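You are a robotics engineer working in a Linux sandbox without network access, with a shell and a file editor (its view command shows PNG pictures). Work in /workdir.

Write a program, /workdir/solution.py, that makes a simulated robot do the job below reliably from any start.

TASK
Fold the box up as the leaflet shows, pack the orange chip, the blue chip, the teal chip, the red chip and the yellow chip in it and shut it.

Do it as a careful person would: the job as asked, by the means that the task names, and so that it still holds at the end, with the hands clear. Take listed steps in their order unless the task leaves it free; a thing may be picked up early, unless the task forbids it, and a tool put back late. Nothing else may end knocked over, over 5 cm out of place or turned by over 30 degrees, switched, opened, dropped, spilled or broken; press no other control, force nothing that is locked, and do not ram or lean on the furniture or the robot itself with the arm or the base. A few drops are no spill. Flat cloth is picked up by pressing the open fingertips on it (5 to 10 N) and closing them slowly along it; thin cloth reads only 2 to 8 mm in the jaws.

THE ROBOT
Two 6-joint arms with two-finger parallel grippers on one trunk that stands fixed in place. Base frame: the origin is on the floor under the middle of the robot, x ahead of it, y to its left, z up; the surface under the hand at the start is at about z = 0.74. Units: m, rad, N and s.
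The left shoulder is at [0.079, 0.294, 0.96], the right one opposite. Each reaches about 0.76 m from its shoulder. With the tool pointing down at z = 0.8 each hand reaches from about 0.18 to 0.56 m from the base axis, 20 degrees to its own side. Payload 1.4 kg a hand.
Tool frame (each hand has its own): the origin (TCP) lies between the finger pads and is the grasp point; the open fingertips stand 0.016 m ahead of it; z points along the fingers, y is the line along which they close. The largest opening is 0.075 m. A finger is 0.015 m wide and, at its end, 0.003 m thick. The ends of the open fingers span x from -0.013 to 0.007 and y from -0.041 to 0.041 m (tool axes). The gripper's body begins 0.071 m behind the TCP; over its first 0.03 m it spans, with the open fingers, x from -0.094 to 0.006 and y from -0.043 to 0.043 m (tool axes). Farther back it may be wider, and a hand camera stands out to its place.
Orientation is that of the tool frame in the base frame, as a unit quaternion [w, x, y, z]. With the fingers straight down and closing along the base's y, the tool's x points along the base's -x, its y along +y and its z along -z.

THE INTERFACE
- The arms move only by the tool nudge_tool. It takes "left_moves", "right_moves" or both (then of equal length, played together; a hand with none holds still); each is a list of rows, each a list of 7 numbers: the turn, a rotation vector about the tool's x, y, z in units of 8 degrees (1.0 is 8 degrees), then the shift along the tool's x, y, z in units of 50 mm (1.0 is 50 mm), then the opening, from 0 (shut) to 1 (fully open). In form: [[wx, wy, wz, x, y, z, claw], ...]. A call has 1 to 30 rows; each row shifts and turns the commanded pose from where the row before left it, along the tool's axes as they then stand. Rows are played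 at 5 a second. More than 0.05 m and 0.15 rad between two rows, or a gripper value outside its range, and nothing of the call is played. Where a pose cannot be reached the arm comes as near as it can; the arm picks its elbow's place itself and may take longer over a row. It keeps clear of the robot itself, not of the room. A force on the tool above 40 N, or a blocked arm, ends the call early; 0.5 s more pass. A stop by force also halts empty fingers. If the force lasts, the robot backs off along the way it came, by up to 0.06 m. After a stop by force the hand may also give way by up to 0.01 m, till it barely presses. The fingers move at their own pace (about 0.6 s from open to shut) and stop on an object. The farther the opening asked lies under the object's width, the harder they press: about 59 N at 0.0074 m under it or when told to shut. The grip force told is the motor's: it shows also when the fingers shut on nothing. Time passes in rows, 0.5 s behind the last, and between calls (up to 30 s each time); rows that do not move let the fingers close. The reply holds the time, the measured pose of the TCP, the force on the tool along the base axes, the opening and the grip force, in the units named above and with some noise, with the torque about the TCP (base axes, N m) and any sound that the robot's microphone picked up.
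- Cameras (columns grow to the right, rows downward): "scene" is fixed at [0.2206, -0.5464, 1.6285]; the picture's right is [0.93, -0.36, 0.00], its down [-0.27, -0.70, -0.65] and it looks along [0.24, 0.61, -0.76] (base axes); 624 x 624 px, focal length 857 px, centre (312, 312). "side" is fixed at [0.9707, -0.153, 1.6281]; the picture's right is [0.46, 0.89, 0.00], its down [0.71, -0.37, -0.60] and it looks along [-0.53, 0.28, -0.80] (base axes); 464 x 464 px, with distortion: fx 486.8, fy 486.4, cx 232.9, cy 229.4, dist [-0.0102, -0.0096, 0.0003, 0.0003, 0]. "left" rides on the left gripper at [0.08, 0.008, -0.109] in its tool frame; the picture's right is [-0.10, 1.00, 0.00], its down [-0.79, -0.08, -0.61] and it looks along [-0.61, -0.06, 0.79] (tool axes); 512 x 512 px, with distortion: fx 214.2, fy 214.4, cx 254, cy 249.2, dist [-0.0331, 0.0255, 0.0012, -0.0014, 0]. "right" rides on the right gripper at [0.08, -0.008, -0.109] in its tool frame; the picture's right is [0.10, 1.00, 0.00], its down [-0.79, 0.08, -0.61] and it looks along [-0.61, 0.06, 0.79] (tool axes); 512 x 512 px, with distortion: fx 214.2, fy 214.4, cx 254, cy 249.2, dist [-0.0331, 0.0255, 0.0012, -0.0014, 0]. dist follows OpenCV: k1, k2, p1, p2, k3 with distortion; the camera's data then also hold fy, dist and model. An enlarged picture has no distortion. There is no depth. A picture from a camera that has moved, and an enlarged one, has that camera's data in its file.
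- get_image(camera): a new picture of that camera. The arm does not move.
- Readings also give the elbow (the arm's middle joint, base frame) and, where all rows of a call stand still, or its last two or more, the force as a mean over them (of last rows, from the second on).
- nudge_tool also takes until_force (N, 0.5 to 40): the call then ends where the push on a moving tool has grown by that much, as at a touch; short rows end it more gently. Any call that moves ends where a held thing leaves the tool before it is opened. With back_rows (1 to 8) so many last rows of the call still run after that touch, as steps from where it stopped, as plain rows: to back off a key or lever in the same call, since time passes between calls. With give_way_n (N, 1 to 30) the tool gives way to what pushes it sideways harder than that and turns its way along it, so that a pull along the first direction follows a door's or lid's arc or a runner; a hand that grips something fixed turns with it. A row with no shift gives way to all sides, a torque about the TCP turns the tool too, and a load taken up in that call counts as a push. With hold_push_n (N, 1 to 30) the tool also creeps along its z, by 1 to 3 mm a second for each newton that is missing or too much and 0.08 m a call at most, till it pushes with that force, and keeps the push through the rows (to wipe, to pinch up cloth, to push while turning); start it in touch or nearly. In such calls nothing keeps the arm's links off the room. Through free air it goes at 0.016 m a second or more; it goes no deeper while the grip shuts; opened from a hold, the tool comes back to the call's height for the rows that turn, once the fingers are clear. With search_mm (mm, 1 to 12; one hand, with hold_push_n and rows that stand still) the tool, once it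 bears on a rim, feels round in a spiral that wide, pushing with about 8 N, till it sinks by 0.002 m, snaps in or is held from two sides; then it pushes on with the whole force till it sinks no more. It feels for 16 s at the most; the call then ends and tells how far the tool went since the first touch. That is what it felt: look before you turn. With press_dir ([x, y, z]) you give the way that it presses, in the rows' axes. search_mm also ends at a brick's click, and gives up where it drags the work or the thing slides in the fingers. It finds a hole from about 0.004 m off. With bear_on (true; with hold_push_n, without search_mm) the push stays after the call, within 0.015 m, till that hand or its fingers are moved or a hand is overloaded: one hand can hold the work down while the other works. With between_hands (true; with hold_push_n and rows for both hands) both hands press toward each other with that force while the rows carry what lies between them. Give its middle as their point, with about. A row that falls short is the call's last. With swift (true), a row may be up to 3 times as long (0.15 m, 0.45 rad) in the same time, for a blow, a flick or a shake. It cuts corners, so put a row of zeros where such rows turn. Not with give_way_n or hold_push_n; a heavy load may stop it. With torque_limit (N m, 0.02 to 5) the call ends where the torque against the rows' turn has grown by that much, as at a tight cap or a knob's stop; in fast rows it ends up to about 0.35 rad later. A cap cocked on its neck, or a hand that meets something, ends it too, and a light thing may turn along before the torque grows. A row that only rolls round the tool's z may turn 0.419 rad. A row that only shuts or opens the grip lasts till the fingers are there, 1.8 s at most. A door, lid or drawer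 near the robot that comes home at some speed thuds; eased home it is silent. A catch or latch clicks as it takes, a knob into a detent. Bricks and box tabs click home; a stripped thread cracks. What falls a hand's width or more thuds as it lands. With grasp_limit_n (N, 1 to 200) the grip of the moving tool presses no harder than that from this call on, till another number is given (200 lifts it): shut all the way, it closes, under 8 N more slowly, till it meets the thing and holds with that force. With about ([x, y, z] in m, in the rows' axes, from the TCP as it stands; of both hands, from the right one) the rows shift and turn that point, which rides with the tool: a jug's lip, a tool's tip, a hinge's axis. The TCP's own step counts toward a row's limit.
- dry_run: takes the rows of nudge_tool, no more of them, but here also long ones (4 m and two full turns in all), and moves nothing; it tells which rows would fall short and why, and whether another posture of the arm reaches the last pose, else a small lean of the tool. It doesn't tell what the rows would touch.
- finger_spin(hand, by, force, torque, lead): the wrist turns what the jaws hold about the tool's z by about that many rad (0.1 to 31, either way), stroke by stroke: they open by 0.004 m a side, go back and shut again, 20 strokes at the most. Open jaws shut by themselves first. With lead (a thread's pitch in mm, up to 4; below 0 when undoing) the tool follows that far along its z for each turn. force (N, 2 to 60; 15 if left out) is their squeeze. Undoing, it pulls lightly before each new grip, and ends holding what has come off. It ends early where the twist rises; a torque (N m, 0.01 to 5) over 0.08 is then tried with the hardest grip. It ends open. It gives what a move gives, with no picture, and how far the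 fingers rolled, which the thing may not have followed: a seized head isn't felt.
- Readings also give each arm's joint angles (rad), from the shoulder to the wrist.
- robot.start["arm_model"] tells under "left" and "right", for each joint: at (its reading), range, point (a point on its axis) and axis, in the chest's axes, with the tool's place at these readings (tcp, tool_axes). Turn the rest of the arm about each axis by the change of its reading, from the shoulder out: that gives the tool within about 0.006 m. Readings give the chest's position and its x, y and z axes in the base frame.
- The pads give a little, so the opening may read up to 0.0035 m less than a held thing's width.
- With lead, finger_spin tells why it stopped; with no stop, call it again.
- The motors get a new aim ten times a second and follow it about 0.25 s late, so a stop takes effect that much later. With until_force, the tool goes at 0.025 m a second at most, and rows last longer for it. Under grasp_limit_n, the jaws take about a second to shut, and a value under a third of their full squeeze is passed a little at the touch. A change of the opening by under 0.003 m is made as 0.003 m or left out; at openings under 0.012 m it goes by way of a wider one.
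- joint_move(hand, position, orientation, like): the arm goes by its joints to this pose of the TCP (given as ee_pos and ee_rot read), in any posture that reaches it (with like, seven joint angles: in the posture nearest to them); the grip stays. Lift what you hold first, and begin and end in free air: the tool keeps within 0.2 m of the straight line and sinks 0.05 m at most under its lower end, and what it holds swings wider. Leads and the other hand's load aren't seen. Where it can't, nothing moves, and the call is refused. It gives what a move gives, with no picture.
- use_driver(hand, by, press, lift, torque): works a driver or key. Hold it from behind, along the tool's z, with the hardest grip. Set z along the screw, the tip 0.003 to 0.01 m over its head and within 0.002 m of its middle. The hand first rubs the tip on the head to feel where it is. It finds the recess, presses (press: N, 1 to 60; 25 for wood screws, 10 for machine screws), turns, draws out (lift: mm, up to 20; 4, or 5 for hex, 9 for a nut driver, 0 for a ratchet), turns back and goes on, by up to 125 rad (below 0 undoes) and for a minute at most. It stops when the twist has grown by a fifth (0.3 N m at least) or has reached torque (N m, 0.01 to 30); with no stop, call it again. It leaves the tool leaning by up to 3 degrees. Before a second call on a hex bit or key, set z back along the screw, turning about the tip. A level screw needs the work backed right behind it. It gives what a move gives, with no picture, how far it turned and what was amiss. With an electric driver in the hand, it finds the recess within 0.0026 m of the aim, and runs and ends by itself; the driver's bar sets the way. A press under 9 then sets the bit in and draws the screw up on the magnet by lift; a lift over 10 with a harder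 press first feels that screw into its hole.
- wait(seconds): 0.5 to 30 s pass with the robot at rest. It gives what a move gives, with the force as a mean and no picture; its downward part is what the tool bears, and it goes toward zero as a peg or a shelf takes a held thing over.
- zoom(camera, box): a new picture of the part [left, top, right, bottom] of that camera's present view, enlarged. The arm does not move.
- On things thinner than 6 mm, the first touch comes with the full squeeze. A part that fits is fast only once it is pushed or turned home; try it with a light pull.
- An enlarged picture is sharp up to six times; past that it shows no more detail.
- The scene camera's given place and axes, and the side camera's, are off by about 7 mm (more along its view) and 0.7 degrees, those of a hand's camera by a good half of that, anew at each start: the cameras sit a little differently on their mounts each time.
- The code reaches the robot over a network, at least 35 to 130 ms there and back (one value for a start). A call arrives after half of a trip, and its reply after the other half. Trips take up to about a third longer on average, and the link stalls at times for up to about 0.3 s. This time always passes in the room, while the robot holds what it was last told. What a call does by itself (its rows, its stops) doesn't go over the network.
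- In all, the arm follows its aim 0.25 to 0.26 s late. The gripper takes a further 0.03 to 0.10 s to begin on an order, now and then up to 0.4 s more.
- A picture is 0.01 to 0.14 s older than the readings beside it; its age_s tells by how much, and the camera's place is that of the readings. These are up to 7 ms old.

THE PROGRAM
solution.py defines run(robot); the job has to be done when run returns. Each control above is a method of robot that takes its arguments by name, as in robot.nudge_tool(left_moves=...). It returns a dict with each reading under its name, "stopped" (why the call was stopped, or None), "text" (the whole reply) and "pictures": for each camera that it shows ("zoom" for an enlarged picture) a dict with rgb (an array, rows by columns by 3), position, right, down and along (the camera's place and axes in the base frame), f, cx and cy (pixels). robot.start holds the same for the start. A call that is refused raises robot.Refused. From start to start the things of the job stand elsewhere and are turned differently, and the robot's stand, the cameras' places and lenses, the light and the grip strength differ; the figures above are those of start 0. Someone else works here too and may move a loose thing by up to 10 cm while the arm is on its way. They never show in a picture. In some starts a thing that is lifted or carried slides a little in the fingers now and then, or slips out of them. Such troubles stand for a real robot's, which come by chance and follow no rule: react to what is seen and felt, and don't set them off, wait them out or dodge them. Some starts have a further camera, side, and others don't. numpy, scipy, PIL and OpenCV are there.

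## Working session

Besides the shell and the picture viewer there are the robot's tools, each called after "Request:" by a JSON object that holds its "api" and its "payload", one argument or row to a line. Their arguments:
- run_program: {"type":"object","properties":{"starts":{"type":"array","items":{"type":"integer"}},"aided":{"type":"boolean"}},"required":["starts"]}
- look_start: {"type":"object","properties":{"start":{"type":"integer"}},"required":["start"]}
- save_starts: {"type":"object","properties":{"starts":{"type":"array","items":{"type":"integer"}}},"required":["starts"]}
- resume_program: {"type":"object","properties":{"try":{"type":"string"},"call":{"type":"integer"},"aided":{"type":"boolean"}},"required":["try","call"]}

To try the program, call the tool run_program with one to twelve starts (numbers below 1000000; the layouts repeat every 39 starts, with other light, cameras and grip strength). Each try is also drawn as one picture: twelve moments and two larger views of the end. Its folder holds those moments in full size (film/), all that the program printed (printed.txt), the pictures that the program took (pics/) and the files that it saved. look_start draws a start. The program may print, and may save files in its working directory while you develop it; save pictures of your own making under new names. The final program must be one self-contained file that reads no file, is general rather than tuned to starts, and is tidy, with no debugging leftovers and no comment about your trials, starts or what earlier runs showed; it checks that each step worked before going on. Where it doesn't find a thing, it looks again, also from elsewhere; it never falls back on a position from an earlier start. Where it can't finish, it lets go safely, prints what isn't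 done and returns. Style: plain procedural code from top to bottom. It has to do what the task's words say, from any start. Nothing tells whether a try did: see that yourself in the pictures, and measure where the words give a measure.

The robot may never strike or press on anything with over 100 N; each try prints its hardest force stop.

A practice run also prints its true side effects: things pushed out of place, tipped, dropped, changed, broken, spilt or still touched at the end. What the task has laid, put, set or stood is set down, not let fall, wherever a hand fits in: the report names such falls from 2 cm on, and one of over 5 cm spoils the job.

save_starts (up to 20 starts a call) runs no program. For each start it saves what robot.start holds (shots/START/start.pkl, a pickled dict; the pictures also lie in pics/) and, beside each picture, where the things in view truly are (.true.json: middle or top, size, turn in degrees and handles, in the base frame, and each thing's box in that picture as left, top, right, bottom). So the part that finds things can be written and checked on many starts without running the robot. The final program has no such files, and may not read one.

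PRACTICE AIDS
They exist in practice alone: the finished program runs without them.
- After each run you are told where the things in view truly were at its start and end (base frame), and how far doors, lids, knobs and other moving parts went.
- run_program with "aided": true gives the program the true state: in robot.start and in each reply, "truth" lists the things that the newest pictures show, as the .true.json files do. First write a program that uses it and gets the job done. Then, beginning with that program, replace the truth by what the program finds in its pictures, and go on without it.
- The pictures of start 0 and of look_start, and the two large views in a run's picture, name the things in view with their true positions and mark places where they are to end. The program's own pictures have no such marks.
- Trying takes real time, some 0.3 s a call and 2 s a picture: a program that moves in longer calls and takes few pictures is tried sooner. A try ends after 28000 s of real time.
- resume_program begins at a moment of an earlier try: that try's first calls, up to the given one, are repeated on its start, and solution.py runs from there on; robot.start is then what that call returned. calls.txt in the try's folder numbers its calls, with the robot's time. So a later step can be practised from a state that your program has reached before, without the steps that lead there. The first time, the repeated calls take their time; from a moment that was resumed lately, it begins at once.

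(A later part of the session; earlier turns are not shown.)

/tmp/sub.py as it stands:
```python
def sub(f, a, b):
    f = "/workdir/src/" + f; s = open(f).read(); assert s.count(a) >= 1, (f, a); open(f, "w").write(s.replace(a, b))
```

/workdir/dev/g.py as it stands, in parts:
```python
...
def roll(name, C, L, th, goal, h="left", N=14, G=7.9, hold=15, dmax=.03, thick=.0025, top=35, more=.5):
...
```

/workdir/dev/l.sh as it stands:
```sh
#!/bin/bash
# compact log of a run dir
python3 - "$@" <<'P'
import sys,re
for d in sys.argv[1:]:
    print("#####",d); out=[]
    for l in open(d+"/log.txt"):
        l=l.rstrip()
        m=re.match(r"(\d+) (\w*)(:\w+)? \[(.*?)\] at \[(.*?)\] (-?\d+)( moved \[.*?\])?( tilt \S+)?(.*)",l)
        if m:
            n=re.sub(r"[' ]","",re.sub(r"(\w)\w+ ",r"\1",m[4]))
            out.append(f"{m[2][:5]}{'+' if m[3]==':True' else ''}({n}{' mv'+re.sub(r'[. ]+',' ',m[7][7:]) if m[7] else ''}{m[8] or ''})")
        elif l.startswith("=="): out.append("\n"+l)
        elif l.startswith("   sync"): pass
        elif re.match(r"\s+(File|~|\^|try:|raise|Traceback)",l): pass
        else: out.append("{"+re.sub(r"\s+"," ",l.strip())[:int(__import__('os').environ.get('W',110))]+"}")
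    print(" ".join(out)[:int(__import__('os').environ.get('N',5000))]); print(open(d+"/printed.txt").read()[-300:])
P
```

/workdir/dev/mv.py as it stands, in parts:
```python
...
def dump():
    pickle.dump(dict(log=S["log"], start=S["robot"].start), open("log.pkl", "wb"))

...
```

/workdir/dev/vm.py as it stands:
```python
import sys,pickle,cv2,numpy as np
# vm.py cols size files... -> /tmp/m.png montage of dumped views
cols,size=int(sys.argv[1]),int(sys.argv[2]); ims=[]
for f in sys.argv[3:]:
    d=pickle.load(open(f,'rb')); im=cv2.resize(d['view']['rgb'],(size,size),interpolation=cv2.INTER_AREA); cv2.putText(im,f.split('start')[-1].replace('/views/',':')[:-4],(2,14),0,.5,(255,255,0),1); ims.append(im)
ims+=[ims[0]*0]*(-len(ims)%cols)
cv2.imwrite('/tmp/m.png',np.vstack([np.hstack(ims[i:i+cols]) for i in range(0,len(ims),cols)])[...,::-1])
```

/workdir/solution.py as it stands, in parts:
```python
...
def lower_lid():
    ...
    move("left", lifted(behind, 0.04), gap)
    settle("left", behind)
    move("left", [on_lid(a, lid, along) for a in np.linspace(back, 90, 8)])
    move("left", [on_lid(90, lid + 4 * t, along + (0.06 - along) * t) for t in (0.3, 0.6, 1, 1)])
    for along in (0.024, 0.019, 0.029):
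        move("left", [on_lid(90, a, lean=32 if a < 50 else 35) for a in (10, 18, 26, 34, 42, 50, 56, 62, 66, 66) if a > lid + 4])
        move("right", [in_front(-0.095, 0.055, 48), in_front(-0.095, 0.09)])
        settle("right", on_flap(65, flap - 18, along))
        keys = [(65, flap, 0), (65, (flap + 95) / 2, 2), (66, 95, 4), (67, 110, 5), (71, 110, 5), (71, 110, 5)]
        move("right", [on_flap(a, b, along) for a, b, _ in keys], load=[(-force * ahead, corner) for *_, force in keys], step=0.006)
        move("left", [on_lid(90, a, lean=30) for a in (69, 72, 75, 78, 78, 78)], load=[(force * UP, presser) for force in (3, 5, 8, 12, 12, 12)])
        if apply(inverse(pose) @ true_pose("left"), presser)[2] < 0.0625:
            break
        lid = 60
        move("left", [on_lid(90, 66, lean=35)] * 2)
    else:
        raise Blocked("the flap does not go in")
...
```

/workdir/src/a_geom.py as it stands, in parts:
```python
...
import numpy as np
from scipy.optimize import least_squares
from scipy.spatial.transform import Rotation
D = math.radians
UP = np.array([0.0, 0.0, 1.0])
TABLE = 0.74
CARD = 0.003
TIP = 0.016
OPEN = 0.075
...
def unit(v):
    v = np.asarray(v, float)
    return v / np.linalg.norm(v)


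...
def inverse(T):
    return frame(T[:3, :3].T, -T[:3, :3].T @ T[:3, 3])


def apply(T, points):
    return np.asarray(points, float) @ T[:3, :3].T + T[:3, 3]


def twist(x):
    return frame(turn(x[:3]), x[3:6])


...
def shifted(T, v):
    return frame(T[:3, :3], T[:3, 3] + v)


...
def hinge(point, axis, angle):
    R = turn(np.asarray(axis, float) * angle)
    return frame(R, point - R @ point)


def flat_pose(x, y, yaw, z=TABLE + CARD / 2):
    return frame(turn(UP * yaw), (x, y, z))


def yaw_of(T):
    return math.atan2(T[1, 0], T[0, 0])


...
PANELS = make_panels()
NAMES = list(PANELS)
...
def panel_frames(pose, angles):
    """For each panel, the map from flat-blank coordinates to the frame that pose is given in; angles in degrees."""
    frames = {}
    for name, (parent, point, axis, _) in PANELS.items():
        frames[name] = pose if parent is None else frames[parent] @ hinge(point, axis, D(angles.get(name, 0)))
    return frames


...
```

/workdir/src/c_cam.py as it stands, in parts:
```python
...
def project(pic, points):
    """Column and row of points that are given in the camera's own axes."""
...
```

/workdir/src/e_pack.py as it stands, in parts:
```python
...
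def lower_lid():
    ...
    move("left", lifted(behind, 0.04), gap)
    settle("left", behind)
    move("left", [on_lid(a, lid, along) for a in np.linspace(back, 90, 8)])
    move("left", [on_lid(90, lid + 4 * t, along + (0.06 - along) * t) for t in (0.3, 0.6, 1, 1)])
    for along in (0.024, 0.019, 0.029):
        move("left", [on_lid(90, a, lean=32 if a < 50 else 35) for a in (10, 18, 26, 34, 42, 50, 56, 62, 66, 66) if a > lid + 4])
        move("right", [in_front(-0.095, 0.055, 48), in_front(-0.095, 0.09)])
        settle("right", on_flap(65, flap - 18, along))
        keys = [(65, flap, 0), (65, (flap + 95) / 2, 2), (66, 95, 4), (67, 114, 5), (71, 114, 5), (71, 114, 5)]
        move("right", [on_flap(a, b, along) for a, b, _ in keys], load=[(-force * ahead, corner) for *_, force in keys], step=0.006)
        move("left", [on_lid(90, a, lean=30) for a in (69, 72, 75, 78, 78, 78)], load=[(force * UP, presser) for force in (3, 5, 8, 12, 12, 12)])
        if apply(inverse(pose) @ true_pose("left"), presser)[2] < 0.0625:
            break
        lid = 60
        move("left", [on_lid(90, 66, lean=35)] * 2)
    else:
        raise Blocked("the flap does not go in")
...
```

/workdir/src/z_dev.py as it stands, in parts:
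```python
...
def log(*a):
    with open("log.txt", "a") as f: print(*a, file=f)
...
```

```bash
cd /workdir; cat > /tmp/e.py <<'E'
exec(open('/tmp/sub.py').read())
sub('e_pack.py','(67, 110, 5), (71, 110, 5), (71, 110, 5)]','(67, 114, 5), (71, 114, 5), (71, 114, 5)]')
E
python3 /tmp/e.py
cd runs; for r in 094_start9 094_start17 094_start6; do W=70 N=9000 ../dev/l.sh $r | sed -n '/fold the sides/,/pack the yellow/p' | sed -E 's/ @call [0-9]+ t=[0-9.]+ level [-0-9. ]+/ /' | cut -c1-520; done; grep -n SLOTS ../dev/base.py; cd ..; python3 dev/vm.py 6 256 $(ls runs/094_start9/views/*.pkl | sed -n '31~2p' | head -30)
```

```text
== fold the sides slide( mv[-31 41 ]) roll_(rs17 mv[ 5 -1 ]) roll_(rs36) {> 139 stopped in row 2 (left hand): the force on the tool passed its l} {BLOCKED roll_up stopped in row 2 (left hand): the force on the tool pa} roll_(rs55 mv[-23 2 ]) roll_+(rs75) roll_+(rs84) carry( mv[ 2 -11 ]) roll_(ls0 mv[-4 0 ]) roll_(ls1 mv[-4 -1 ]) roll_(ls1 mv[-4 -1 ]) roll_(ls16 mv[-4 -1 ]) roll_(ls32) roll_+(ls74 mv[-4 -1 ]) roll_+(ls83) 
== fold the ears carry() sweep(rbe50) sweep(rbe86) sweep(lbe52) sweep(lbe85) carry( mv[-5 5 ]) sweep(rfe46) sweep(rfe83) sweep(lfe57) sweep(lfe86) squar(rs84) squar(ls84) 
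== crease the wall top roll_(wt10 mv[ 1 -4 ]) roll_(wt20) roll_(wt29) roll_+(wt69) 
== fold the front wall carry( mv[ 1 -4 ]) (fw0) {> 488 stopped in row 3 (right hand): the held thing left the tool; the} {> 492 stopped in row 3 (right hand): the held thing left the tool; the} {> 501 heard: click, click} wrap_(fw89,wt81,iw98 mv[ 1 -5 ]) seat_(fw89,wt82,iw97) 
== crease the wings and the flap roll_(rw5) roll_(rw32) roll_+(rw71) roll_+(rw86 mv[ 4 -0 ]) carry( mv[-4 -2 ]) roll_(lw0) roll_(lw3) roll_(lw20 mv[-3 -0 ]) roll_(lw37) roll_+(lw71) roll_+(lw83) roll_+(lw90 mv[-6 -1 ]) carry( mv[-1 3 ]) roll_(f19 mv[1 3 ]) roll_+(f63) 
== raise the back wall tip_b(bw35,l-0 mv[ 1 -3 ]) 
== put the box ready carry() () 
== pack the orange chip put_c( mv[-0 3 ]) {orange [-41. 28. 10.]} 
== pack the blue chip put_c( mv[2 4 ]) {blue [46. 29. 10.]} 
== pack the teal chip put_c() {teal [ 3. 32. 10.]} 
== pack the red chip put_c() {red [-33. -24. 10.]} 
== pack the yellow chip put_c() {yellow [ 35. -20. 10.]} 
== fold the sides slide( mv[-46 20 ]) roll_(rs1 mv[7 1 ]) roll_(rs17) roll_(rs34) roll_+(rs76 mv[4 1 ]) {> 162 stopped in row 12 (left hand): the held thing left the tool; the} roll_+(rs82) carry( mv[10 0 ]) roll_(ls9) roll_(ls25 mv[4 1 ]) {> 207 stopped in row 1 (left hand): the force on the tool passed its l} {BLOCKED roll_up stopped in row 1 (left hand): the force on the tool pa} roll_(ls25) roll_(ls45) roll_+(ls80) 
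== fold the ears sweep(rbe46) sweep(rbe88) sweep(lbe54) sweep(lbe81) carry( mv[ 4 -4 ]) sweep(rfe45) sweep(rfe80) sweep(lfe47) sweep(lfe81 mv[-3 -2 ]) squar(rs82) squar(ls81) 
== crease the wall top roll_(wt9 mv[ 3 -6 ]) roll_(wt18) roll_(wt26) roll_+(wt70 mv[ 1 -4 ]) 
== fold the front wall carry( mv[-1 -4 ]) (fw0) {> 457 stopped in row 1 (right hand): the held thing left the tool; the} {> 459 stopped in row 3 (right hand): the held thing left the tool; the} {> 462 stopped in row 3 (right hand): the held thing left the tool; the} wrap_(fw90,wt70,iw107 mv[ 1 -7 ]) {> 491 heard: click, click} seat_(fw89,wt86,iw93) 
== crease the wings and the flap roll_(rw19) roll_+(rw38 mv[-6 -6 ]) {> 524 stopped in row 9 (left hand): the force on the tool passed its l} {BLOCKED roll_up stopped in row 9 (left hand): the force on the tool pa} roll_(rw54 mv[-7 -6 ]) roll_+(rw77) roll_+(rw85 mv[4 0 ]) roll_+(rw90) carry( mv[-4 -2 ]) roll_(lw2?) roll_(lw12?) roll_(lw40) roll_+(lw73) roll_+(lw84) roll_+(lw91 mv[-4 -4 ]) carry() roll_(f4 mv[1 4 ]) roll_(f35) roll_+(f67 mv[1 4 ]) 
== raise the back wall tip_b(bw36,l-0 mv[ 2 -5 ]) 
== put the box ready carry( mv[-1 4 ]) () 
== pack the orange chip put_c() {orange [-43. 34. 10.]} 
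== pack the blue chip put_c() {blue [43. 32. 10.]} 
== pack the teal chip {BLOCKED put_chip the fingers missed the chip [954]} put_c() {teal [ 125. -227. 16.]} put_c() {teal [ 1. 35. 10.]} 
== pack the red chip put_c() {red [-33. -22. 10.]} 
== pack the yellow chip put_c() {yellow [ 34. -20. 10.]} 
== fold the sides slide( mv[-151 82 ]) slide( mv[-36 -6 ]) roll_(rs16 mv[ 4 -1 ]) roll_(rs36 mv[-4 1 ]) roll_+(rs72) {> 162 stopped in row 12 (left hand): the held thing left the tool; the} roll_+(rs85 mv[ 3 -1 ]) carry( mv[ 2 -8 ]) roll_(ls4) roll_(ls24) roll_+(ls76) {> 221 stopped in row 12 (left hand): the held thing left the tool; the} roll_+(ls82) 
== fold the ears sweep(rbe50 mv[-3 -1 ]) sweep(rbe85) sweep(lbe60) sweep(lbe82) carry( mv[-7 2 ]) sweep(rfe40) sweep(rfe82) sweep(lfe46) sweep(lfe82) squar(rs85) squar(ls82) 
== crease the wall top roll_(wt8 mv[ 4 -4 ]) roll_(wt10 mv[7 2 ]) roll_(wt15 mv[6 2 ]) roll_(wt24) roll_(wt32) roll_+(wt70 mv[ 1 -3 ]) 
== fold the front wall carry() (fw0) {> 470 stopped in row 3 (right hand): the held thing left the tool; the} wrap_(fw90,wt70,iw107) {> 497 heard: click, click} seat_(fw89,wt81,iw98) 
== crease the wings and the flap roll_(rw7) roll_(rw35 mv[-3 -2 ]) roll_+(rw72) {> 541 stopped in row 8 (left hand): the force on the tool passed its l} {BLOCKED roll_up stopped in row 8 (left hand): the force on the tool pa} roll_(rw76 mv[-3 -3 ]) roll_+(rw87 mv[ 5 -0 ]) carry( mv[-3 -3 ]) roll_(lw20?) roll_(lw41) roll_+(lw73) roll_+(lw87 mv[-3 -1 ]) carry() roll_(f6) {> 643 stopped in row 2 (left hand): the force on the tool passed its l} {BLOCKED roll_up stopped in row 2 (left hand): the force on the tool pa} ro
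== raise the back wall tip_b(bw36,l-0 mv[ 0 -4 ]) 
== put the box ready carry( mv[ 3 -3 ]) () 
== pack the orange chip put_c() {orange [-44. 33. 10.]} 
== pack the blue chip put_c() {blue [44. 31. 10.]} 
== pack the teal chip {BLOCKED put_chip the fingers missed the chip [954]} put_c() {teal [ 189. -284. 16.]} put_c() {teal [-0. 29. 10.]} 
== pack the red chip put_c() {red [-32. -25. 10.]} 
== pack the yellow chip put_c() {yellow [ 34. -25. 10.]} 
81:SLOTS = [np.array([(s * 34.7, -64.2), (s * 71.6, -64.2), (s * 71.6, -59.8), (s * 34.7, -59.8)][::-s]) / 1000 for s in (1, -1)]
```

View /tmp/m.png

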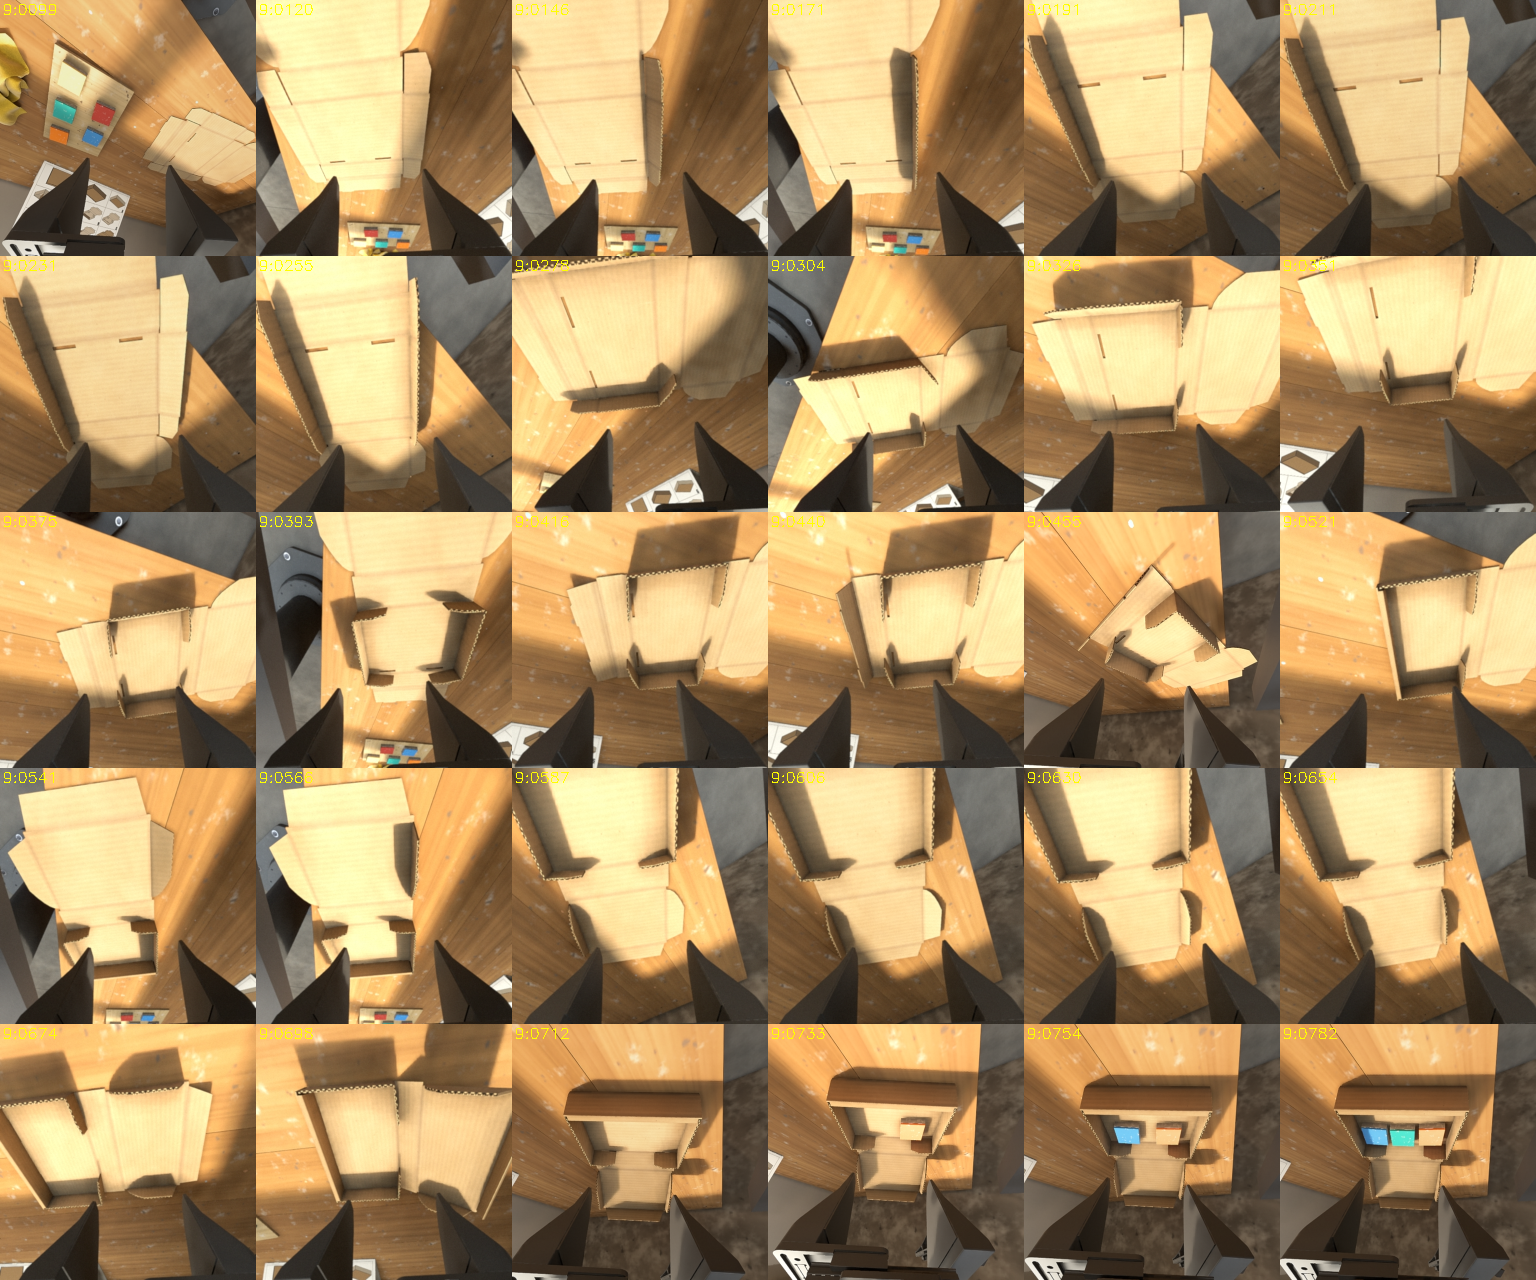

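```bash
cd /workdir; cat > src/c_see.py <<'E'
# ---------------------------------------------------------------- seeing the box

SLOTS = [np.array([(s * 34.7, -64.2), (s * 71.6, -64.2), (s * 71.6, -59.8), (s * 34.7, -59.8)][::-s]) / 1000 for s in (1, -1)]
TURNS = 12


def make_plan():
    """The flat blank as a picture at two pixels a mm, in which each panel has its number and the rest is -1."""
    plan = np.full((1000, 1000), -1, np.int16)
    for k, outline in [*enumerate(panel[3] for panel in PANELS.values()), *((-1, slot) for slot in SLOTS)]:
        cv2.fillPoly(plan, [np.int32((outline * 2000 + (500, 400)) * 16)], k, shift=4)
    return plan


def panel_at(points):
    return PLAN[tuple(np.clip(points[..., k] * 2000 + zero + 0.5, 0, 999).astype(int) for k, zero in ((1, 400), (0, 500)))]


def make_edges():
    """Points on both faces along all cut edges and creases: their panel, place, outward way, face and whether on a crease."""
    rows = []
    for k, (parent, _, _, outline) in enumerate(PANELS.values()):
        for ring in [outline] + SLOTS * (k == 0):
            for a, b in zip(ring, np.roll(ring, -1, 0)):
                out, count = unit((b[1] - a[1], a[0] - b[0])), int(np.linalg.norm(b - a) / 0.005 + 0.3)
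                for p in a + np.outer((np.arange(count) + 0.5) / max(count, 1), b - a):
                    beyond = panel_at(p + 0.001 * out)
                    crease = beyond >= 0 and NAMES[beyond] == parent
                    if beyond < 0 or crease:
                        rows += [(k, *(p - crease * face * 0.0012 * out), face * CARD / 2, *out, 0, face, crease) for face in (1, -1)]
    rows = np.array(rows)
    return dict(panel=rows[:, 0].astype(int), point=rows[:, 1:4], out=rows[:, 4:7], face=rows[:, 7], crease=rows[:, 8] > 0)


PLAN = make_plan()
EDGES = make_edges()


def edge_points(pose, angles, eye=None):
    """The box's edge points and their directions in the base frame, and which of them an eye at that place sees."""
    frames, k = np.array(list(panel_frames(pose, angles).values())), EDGES["panel"]
    R = frames[k, :3, :3]
    points = np.einsum("nij,nj->ni", R, EDGES["point"]) + frames[k, :3, 3]
    along = np.einsum("nij,nj->ni", R, np.cross(UP, EDGES["out"]))
    if eye is None:
        return points, along
    eyes = np.einsum("pji,pj->pi", frames[:, :3, :3], eye - frames[:, :3, 3])
    ray = eyes[k] - EDGES["point"]
    seen = (ray[:, 2] * EDGES["face"] > 0) | (np.sum(ray * EDGES["out"], 1) > 0)
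    seen &= ~EDGES["crease"] | (np.array([0] + [angles[name] for name in NAMES[1:]])[k] > 25)
    seen &= points[:, 2] > TABLE - 0.003
    local = (points[seen] - frames[:, None, :3, 3]) @ frames[:, :3, :3]
    t = local[..., 2] / (local[..., 2] - eyes[:, None, 2] + 1e-9)
    number = np.arange(len(NAMES))[:, None]
    crossed = panel_at(local[..., :2] + t[..., None] * (eyes[:, None, :2] - local[..., :2])) == number
    seen[seen] = ~(crossed & (t > 0) & (t < 1) & (number != k[seen])).any(0)
    return points, along, seen


def prepare(view):
    """Add to a view its gradients, and maps of how near each pixel lies to an edge of each direction, at three widths."""
    g = np.log(cv2.GaussianBlur(view["rgb"].astype(np.float32), (0, 0), 0.8) + 10)
    warm = g[..., 0] - g[..., 2]
    planes = np.dstack([g.mean(2), 0.8 * cv2.GaussianBlur(warm, (0, 0), 0.8)])
    gx, gy = (cv2.Sobel(planes, cv2.CV_32F, *order, scale=1 / 8) for order in ((1, 0), (0, 1)))
    xx, xy, yy = (gx * gx).sum(2), (gx * gy).sum(2), (gy * gy).sum(2)
    strength, way = np.sqrt(np.hypot(xx - yy, 2 * xy)), np.arctan2(2 * xy, xx - yy) / 2
    v, u = np.indices(warm.shape, np.float32)
    ridge = np.all([strength >= cv2.remap(strength, u + s * np.cos(way), v + s * np.sin(way), cv2.INTER_LINEAR) for s in (1, -1)], 0)
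    # The gripper is grey and shows below its fingertips.
    tips = project(view, apply(inverse(view["mount"]), [(0.006, s * OPEN / 2, TIP + 0.002) for s in (1, -1)]))
    free = cv2.erode(np.uint8((v < tips[:, 1].min()) | (warm > 0.33)), np.ones((7, 7)), borderValue=0) > 0
    faint = max(0.011, 2.5 * np.median(strength[free]))
    maps = np.zeros((3, TURNS, *warm.shape), np.float32)
    for k in range(TURNS):
        aligned = ridge & free & (np.cos(2 * (way - k * math.pi / TURNS)) > math.cos(D(34)))
        for least in (faint, 2.5 * faint):
            distance = cv2.distanceTransform(np.uint8(~(aligned & (strength > least))), cv2.DIST_L2, 5)
            for level, width in enumerate((5, 2.2, 1)):
                near = np.exp(-0.5 * np.minimum(distance / width, 5) ** 2)
                maps[level, k] += (near - 0.7 * cv2.blur(near, (31, 31)) - 0.15) * free / 2
    view.update(gradients=np.dstack([gx, gy]), free=free, faint=faint, maps=maps)
    return view


def pixels(view, points, along):
    """Where points show in a view, and the direction across their edges there."""
    c = apply(inverse(view["pose"]), points)
    uv = project(view, c)
    t = project(view, c + 0.001 * along @ view["pose"][:3, :3]) - uv
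    return uv, np.arctan2(t[..., 0], -t[..., 1])


def read_map(view, level, uv, across):
    rows, columns = view["free"].shape
    u, v = np.clip(uv[..., 0] + 0.5, 0, columns - 1).astype(int), np.clip(uv[..., 1] + 0.5, 0, rows - 1).astype(int)
    return view["maps"][level][np.round(across * TURNS / math.pi).astype(int) % TURNS, v, u]


def agreement(view, pose, angles, level):
    """How much of the box's edges, posed and folded like this, lies on edges of the picture."""
    points, along, seen = edge_points(pose, angles, view["pose"][:3, 3])
    return read_map(view, level, *pixels(view, points[seen], along[seen])).sum()


def search(view, points, along, pose, reach, spin, level=0, count=4):
    """The best few places for a rigid set of edge points, within reach and spin (degrees) of pose."""
    step = (0.006, 0.0025, 0.001)[level] * np.linalg.norm(pose[:3, 3] - view["pose"][:3, 3]) * 900 / view["f"]
    middle, size = points.mean(0), np.linalg.norm(points - points.mean(0), axis=1).mean()
    shifts = np.arange(-math.ceil(reach / step), math.ceil(reach / step) + 1) * step
    grid = np.array([(x, y, 0) for x in shifts for y in shifts])
    spins = np.linspace(-D(spin), D(spin), 2 * math.ceil(D(spin) * size / step) + 1)
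    moves, scores = [hinge(middle, UP, a) for a in spins], []
    for T in moves:
        turned = apply(T, points)
        uv = project(view, np.float32(apply(inverse(view["pose"]), turned)) + np.float32(grid @ view["pose"][:3, :3])[:, None])
        if reach > 0.05:
            across = pixels(view, turned + grid[:, None], along @ T[:3, :3].T)[1]
        else:
            across = pixels(view, turned, along @ T[:3, :3].T)[1]
        scores.append(read_map(view, level, uv, across).sum(1))
    scores = np.reshape(scores, (len(spins), len(shifts), len(shifts)))
    peaks = np.flatnonzero(scores == maximum_filter(scores, 5))
    return [shifted(moves[k // len(grid)], grid[k % len(grid)]) @ pose for k in peaks[np.argsort(-scores.flat[peaks])[:count]]]


def place_box(view, pose, angles, reach, spin, skip=()):
    """The box's best pose near this one, leaving out the panels that hang on the creases in skip."""
    known = np.array([not hangs_on(name, skip) for name in NAMES])[EDGES["panel"]]

    def best(pose, reach, spin, level, count):
        points, along, seen = edge_points(pose, angles, view["pose"][:3, 3])
        use = np.flatnonzero(seen & known)[::(5, 2, 1)[level]]
        return search(view, points[use], along[use], pose, reach, spin, level, count)

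    poses = [best(pose, 0.007, 2.5, 1, 1)[0] for pose in best(pose, reach, spin, 0, 4)]
    return best(max(poses, key=lambda pose: agreement(view, pose, angles, 1)), 0.002, 0.8, 2, 1)[0]


def hangs_on(name, creases):
    return name is not None and (name in creases or hangs_on(PANELS[name][0], creases))


def scan(view, pose, angles, name, choices, level):
    """The angles with this crease at the best of its choices; a change has to earn a little."""
    def worth(a):
        return agreement(view, pose, {**angles, name: a}, level) - 0.03 * min(abs(a - angles[name]), 25)

    return {**angles, name: max(choices, key=worth)}


def refine(view, pose, angles, loose, camera=(D(0.1), 0.0006), widths=(3, 2, 1.5, 1.5)):
    """Fit the camera, the box's pose and the loose creases (name: spread in degrees) to the nearest edges of the picture.

    Gives the camera's and the box's pose, the angles, which edge points are seen and which fit, and the fit's information.
    """
    spread = np.r_[np.repeat(camera, 3), [0.02, 0.02, 0.2] if camera[1] < 0.002 else [1e-6] * 3, list(loose.values())]

    def state(x):
        x = x * spread
        return (dict(view, pose=view["pose"] @ twist(x[:6])), pose @ flat_pose(*x[6:9], z=0),
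                {**angles, **{name: angles[name] + d for name, d in zip(loose, x[9:])}})

    def where(x):
        moved, *box = state(x)
        return pixels(moved, *(part[seen] for part in edge_points(*box)))

    x = np.zeros(len(spread))
    for width in widths:
        moved, *box = state(x)
        points, along, seen = edge_points(*box, moved["pose"][:3, 3])
        uv = np.clip(pixels(moved, points, along)[0] + 0.5, 0, np.array(view["free"].shape[::-1]) - 1).astype(int)
        seen &= view["free"][uv[:, 1], uv[:, 0]]
        if seen.sum() < 30:
            return None
        uv, across = where(x)
        n = np.c_[np.cos(across), np.sin(across)]
        steps = np.linspace(-width - 1, width + 1, 25)
        line = np.float32(uv[:, None] + steps[:, None] * n[:, None])
        g = cv2.remap(view["gradients"], line[..., 0], line[..., 1], cv2.INTER_LINEAR)
        r = np.linalg.norm(g[..., :2] * n[:, None, :1] + g[..., 2:] * n[:, None, 1:], axis=2)
        peak = (r[:, 1:-1] >= r[:, :-2]) & (r[:, 1:-1] > r[:, 2:]) & (r[:, 1:-1] > view["faint"])
        worth = peak * np.minimum(r[:, 1:-1] / view["faint"], 3) * np.exp(-0.5 * (steps[1:-1] / width * 1.5) ** 2)
        offset, found = steps[1:-1][worth.argmax(1)], worth.max(1) > 0
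        J = np.array([np.sum((where(x + 1e-3 * d)[0] - uv) * n, 1) * 1e3 for d in np.eye(len(x))]).T
        dx = np.zeros(len(x))
        for scale in (width, width / 2, width / 2.5):
            weight = found / (1 + ((offset - J @ dx) / scale) ** 2) ** 2 / (2.5 * scale) ** 2
            information = J.T @ (J * weight[:, None]) + np.eye(len(x))
            dx = np.linalg.solve(information, J.T @ (weight * offset) - x)
        x = x + dx
    fits = seen.copy()
    fits[seen] = found & (abs(offset - J @ dx) < 1)
    moved, pose, angles = state(x)
    return dict(camera=moved["pose"], pose=pose, angles=angles, seen=seen, fits=fits, information=information / np.outer(spread, spread))


def fit_box(view, pose, angles, names, reach=0.03, spin=12):
    """Fit the box to a view, starting from this pose and these angles; the creases in names may have gone anywhere."""
    pose = place_box(view, pose, angles, reach, spin, names)
    bent = [name for name in NAMES[1:] if abs(angles[name]) > 3 and name not in names]
    for name in names:
        angles = scan(view, pose, angles, name, np.arange(-2, 112, 3), 1)
    for name in bent + list(names):
        angles = scan(view, pose, angles, name, angles[name] + (np.arange(-4, 5) if name in names else np.arange(-15, 16, 2.5)), 2)
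    return refine(view, pose, angles, {**dict.fromkeys(bent, 3), **dict.fromkeys(names, 6)})
E
sed -i 's/^from scipy.optimize import least_squares/from scipy.ndimage import maximum_filter\nfrom scipy.optimize import least_squares/' src/a_geom.py
cat > dev/lib.py <<'E'
import glob,pickle,time,sys,os
for f in ("a_geom","b_arm","c_cam","c_see","c_zchip"):
    if os.path.exists(f"/workdir/src/{f}.py"): exec(compile(open(f"/workdir/src/{f}.py").read(),f,"exec"))
cv2.setNumThreads(1)
def load(f):
    d=pickle.load(open(f,'rb')); return d
def draw(view,pose,angles,fits=None,k=2,cam=None):
    im=cv2.resize(view["rgb"],None,fx=k,fy=k,interpolation=cv2.INTER_CUBIC); v=dict(view,pose=view["pose"] if cam is None else cam)
    p,a,s=edge_points(pose,angles,v["pose"][:3,3]); uv=pixels(v,p,a)[0]
    for i in np.flatnonzero(s):
        if abs(uv[i]).max()<2000: cv2.circle(im,tuple(np.int32((uv[i]+.5)*k)),1,(0,255,0) if fits is None or fits[i] else (255,0,0),-1)
    return im
def mont(ims,cols,out="/tmp/m.png",size=None):
    if size: ims=[cv2.resize(i,(size,size),interpolation=cv2.INTER_AREA) for i in ims]
    ims=ims+[ims[0]*0]*(-len(ims)%cols); cv2.imwrite(out,np.vstack([np.hstack(ims[i:i+cols]) for i in range(0,len(ims),cols)])[...,::-1])
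def ab(n): return ''.join(w[0] for w in n.split()) if ' ' in n else n
E
cat > dev/t1.py <<'E'
exec(open('/workdir/dev/lib.py').read())
ims=[]
for f in sys.argv[1:]:
    d=load(f); t=time.time(); v=prepare(d["view"]); t1=time.time()
    r=fit_box(v,d["before"]["pose"],d["before"]["angles"],d["names"]); t2=time.time()
    e=inverse(d["true_pose"])@r["pose"]
    print(f[-22:],round(t1-t,2),round(t2-t1,2),round(v["faint"],3),(e[:2,3]*1000).round(1),round(math.degrees(yaw_of(e)),1),r["fits"].sum(),r["seen"].sum(),[(ab(n),round(r["angles"][n]),round(d["true_angles"].get(n,0))) for n in NAMES[1:] if n in d["names"] or abs(r["angles"][n]-d["true_angles"].get(n,0))>3])
    ims.append(draw(v,r["pose"],r["angles"],r["fits"],cam=r["camera"])[:800])
ims=[cv2.resize(i,(768,600),interpolation=cv2.INTER_AREA) for i in ims]; mont(ims,2)
E
export OMP_NUM_THREADS=1; python3 dev/t1.py runs/094_start9/views/{0146,0440,0606}.pkl $(ls runs/094_start17/views/*.pkl | sed -n 52p)
```

```text
_start9/views/0146.pkl 0.22 0.12 0.023 [1.6 1.3] 0.0 231 348 [('rs', 57, 55)]
_start9/views/0440.pkl 0.25 0.28 0.025 [1.  1.2] 0.4 453 629 [('wt', 70, 69)]
_start9/views/0606.pkl 0.2 0.39 0.026 [-1.6  2.9] -0.3 293 401 [('lw', 22, 20)]
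start17/views/0345.pkl 0.18 0.22 0.022 [ 1.9 -0.1] 0.5 446 540 [('lfe', 82, 81)]
```

View /tmp/m.png

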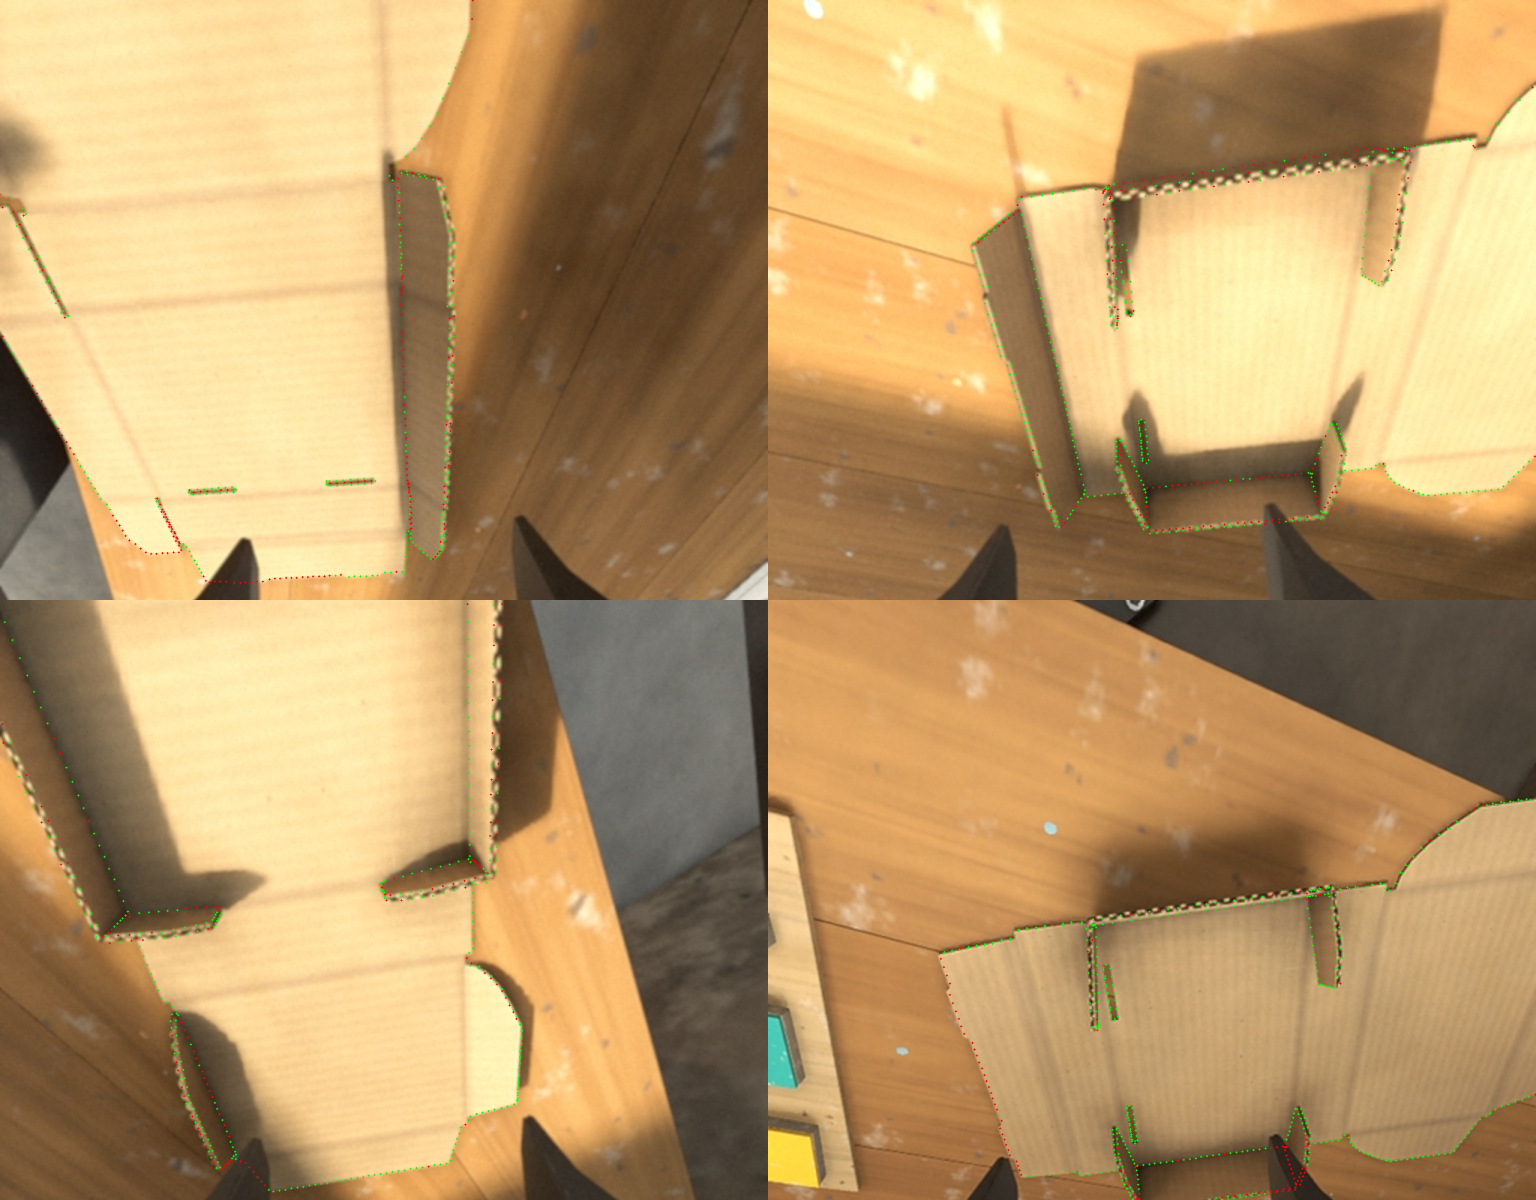

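```bash
cd /workdir; cat > dev/t2.py <<'E'
exec(open('/workdir/dev/lib.py').read())
from multiprocessing import Pool
def one(f):
    d=load(f)
    if d["kind"]!="look": return None
    t=time.time(); v=prepare(d["view"]); r=fit_box(v,d["before"]["pose"],d["before"]["angles"],d["names"])
    if r is None: return (f,None)
    e=inverse(d["true_pose"])@r["pose"]; ta={**d["before"]["angles"],**d["true_angles"]}
    return dict(f=f,hand=v["hand"],xy=(r["pose"]-d["true_pose"])[:2,3]*1000,yaw=math.degrees(yaw_of(e)),fit=r["fits"].sum(),seen=r["seen"].sum(),t=time.time()-t,
      named=[(ab(n),r["angles"][n],ta[n],d["when"].get(n,0)>=d["call"]-8) for n in d["names"]],
      other=[(ab(n),round(r["angles"][n]),round(ta[n])) for n in NAMES[1:] if n not in d["names"] and abs(r["angles"][n]-ta[n])>7 and d["when"].get(n,0)>=d["call"]-8])
fs=[f for r in sys.argv[1:] for f in sorted(glob.glob(f"/workdir/runs/{r}/views/*.pkl"))]
with Pool(2) as p: res=[r for r in p.map(one,fs,4) if r]
pickle.dump(res,open('/tmp/res.pkl','wb')); bad=0
for r in res:
    if isinstance(r,tuple): print(r); continue
    if np.linalg.norm(r["xy"])>4.5 or abs(r["yaw"])>1.5 or any(abs(a-b)>5 and ok for n,a,b,ok in r["named"]):
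        bad+=1
        if bad<40: print(r["f"][14:-4].replace("views/",""),r["hand"][0],r["xy"].round(1),round(r["yaw"],1),r["fit"],r["seen"],[(n,round(a),round(b)) for n,a,b,ok in r["named"] if ok],r["other"])
res=[r for r in res if isinstance(r,dict)]; print("bad",bad,"of",len(res),"other",sum(bool(r["other"]) for r in res),"time",np.mean([r["t"] for r in res]).round(2),"fit share",np.percentile([r["fit"]/r["seen"] for r in res],[1,5,50]).round(2))
for run in sorted({r["f"].split("/")[3] for r in res}):
    s=[run]
    for h in ("left","right"):
        q=np.array([[*r["xy"],r["yaw"]] for r in res if run+"/" in r["f"] and r["hand"]==h])
        if len(q): s+=[h[0],np.median(q,0).round(1),(1.48*np.median(abs(q-np.median(q,0)),0)).round(1)]
    print(*s)
by={}
for r in res:
    for n,a,b,ok in r["named"]:
        if ok: by.setdefault(n[1:] if n[0] in "lr" and n!="lid" else n,[]).append(a-b)
print({n:(round(float(np.median(e)),1),round(float(np.percentile(np.abs(e),90)),1)) for n,e in by.items()})
E
export OMP_NUM_THREADS=1; time python3 dev/t2.py '094*' '088*'
```

```text
094_start17/0111 l [-6.1 -7.2] 0.3 160 342 [] []
094_start17/0122 l [ 2.3 -0.4] -0.5 333 424 [('rs', 14, 1)] []
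094_start17/0190 l [0.5 1.2] 0.0 422 499 [('ls', 20, 9)] []
094_start17/0374 l [ 1.6 -0.5] -0.3 481 612 [('wt', 21, 9)] []
094_start17/0483 l [1.9 1.7] 0.2 403 573 [('fw', 90, 90), ('wt', 8, 70), ('iw', 2, 107)] []
094_start17/0496 l [2.5 0.5] -0.1 441 540 [('fw', 90, 89), ('wt', 74, 86), ('iw', 110, 93)] []
094_start17/0505 l [ 1.7 -0.4] 0.3 499 662 [('rw', 26, 19)] [('rfe', 77, 90)]
094_start17/0672 l [ 2.2 -0.3] -0.1 531 715 [('flap', 30, 4)] []
094_start17/0898 r [0.7 1.7] 0.2 463 789 [('bw', 52, 58), ('lid', 53, 53)] [('iw', 108, 92), ('flap', 69, 30), ('rfe', 104, 90), ('lfe', 103, 90)]
094_start17/0938 r [ 0.7 -0.2] 0.4 461 791 [('bw', 52, 87), ('lid', 55, 56)] [('iw', 107, 92), ('flap', 37, -20), ('rfe', 106, 90), ('lfe', 105, 90), ('lbe', 80, 89)]
094_start17/0956 r [ 0.9 -0.2] 0.1 493 746 [('bw', 54, 62), ('lid', 55, 57)] [('iw', 101, 91), ('rfe', 105, 90), ('lfe', 100, 90)]
094_start29/0111 l [ -2.3 -14.4] -0.0 123 362 [] []
094_start29/0122 l [-0.   1.5] 0.3 347 429 [('ls', 30, 17)] []
094_start29/0353 l [0.1 1.4] 0.3 456 588 [('wt', 19, 8)] []
094_start29/0460 l [1.8 0.4] 0.8 374 581 [('fw', 90, 90), ('wt', 10, 70), ('iw', -1, 108)] []
094_start29/0473 l [1.1 0.2] 0.3 443 547 [('fw', 90, 89), ('wt', 68, 84), ('iw', 116, 95)] []
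094_start29/0484 l [-2.   3.8] -0.3 444 656 [('rw', 32, 0)] []
094_start29/0493 l [-1.3  4.6] 0.2 480 674 [('rw', 29, 5)] []
094_start29/0576 l [-2.7  2.3] -0.1 318 405 [('lw', 23, 18)] []
094_start29/0646 l [-2.7  0.7] -0.6 507 675 [('flap', 24, 12)] []
094_start29/0863 r [1.6 2.2] -0.2 312 732 [('bw', 25, 89), ('lid', -3, 94)] [('iw', 107, 94), ('flap', 67, 86), ('lbe', 98, 90), ('lw', 98, 88)]
094_start6/0109 l [ 100.  -110.9] 1.9 59 388 [] []
094_start6/0170 l [1.8 1.2] 0.3 301 441 [('rs', 108, 85)] []
094_start6/0190 l [0.9 4.2] 0.0 374 496 [('ls', 17, 4)] []
094_start6/0298 l [0.8 1.3] 0.2 290 386 [('rfe', 98, 40)] []
094_start6/0365 l [1.6 0.9] 0.1 459 573 [('wt', 17, 8)] []
094_start6/0376 l [1.1 1.2] -0.3 478 579 [('wt', 16, 10)] []
094_start6/0491 l [1.  1.4] 0.2 374 565 [('fw', 57, 90), ('wt', 62, 70), ('iw', 14, 107)] []
094_start6/0502 l [1.5 0.4] 0.1 460 538 [('fw', 89, 89), ('wt', 74, 81), ('iw', 110, 98)] []
094_start6/0511 l [1.7 1.7] -0.2 445 509 [('rw', 15, 7)] [('rfe', 75, 90)]
094_start6/0581 l [1.3 4.5] 0.3 323 393 [('lw', 22, 20)] []
094_start6/0637 l [2.5 1.2] -0.7 493 640 [('flap', 18, 6)] []
094_start6/0650 l [1.6 1.5] -0.6 534 683 [('flap', 19, 6)] []
094_start6/0957 r [0.7 2.3] -0.1 586 770 [('bw', 52, 87), ('lid', 53, 55)] [('iw', 110, 95), ('rfe', 103, 90), ('lfe', 104, 90)]
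094_start9/0191 l [-1.6  2.4] -0.4 372 502 [('ls', 30, 0)] []
094_start9/0201 l [-1.4  2.3] -0.6 376 503 [('ls', 29, 1)] []
094_start9/0211 l [-1.8  3.5] 0.3 368 504 [('ls', 30, 1)] []
094_start9/0221 l [-1.4  3.7] 0.0 389 479 [('ls', 21, 16)] []
094_start9/0405 l [0.1 2.1] 0.0 366 550 [('wt', 18, 10)] []
bad 75 of 406 other 78 time 0.37 fit share [0.34 0.66 0.78]
088_start0 l [ 0.1 -1.1 -0.1] [0.8 0.7 0.1]
088_start23 l [1.1 0.  0. ] [0.4 0.7 0.2] r [ 1.6  4.9 -0.1] [0.  0.1 0.1]
088_start29 l [-1.2  0.5  0. ] [1.1 0.8 0.4] r [ 0.8  1.4 -0.3] [0.5 1.5 0.3]
088_start38 l [-0.1  0.5 -0. ] [0.6 0.6 0.4]
094_start17 l [1.5 0.3 0.1] [0.8 1.1 0.3] r [1.2 1.  0.2] [0.7 1.2 0.1]
094_start29 l [-1.2  1.1  0.2] [1.3 0.9 0.3] r [ 1.5  1.5 -0.6] [1.3 0.8 0.2]
094_start6 l [ 1.3  1.2 -0.2] [0.7 0.9 0.4] r [ 0.7  2.5 -0.3] [0.7 0.6 0.4]
094_start9 l [0.1 2.1 0. ] [1.1 1.4 0.3] r [0.7 2.4 0.1] [0.6 0.5 0.5]
{'s': (0.7, 12.9), 'be': (-0.5, 1.0), 'fe': (0.9, 1.4), 'wt': (1.6, 16.3), 'fw': (0.4, 15.6), 'iw': (-2.5, 103.3), 'w': (1.3, 24.6), 'flap': (0.0, 15.1), 'bw': (-3.8, 35.7), 'lid': (-1.0, 20.6)}
real	1m16.902s
user	2m25.184s
sys	0m4.764s
```

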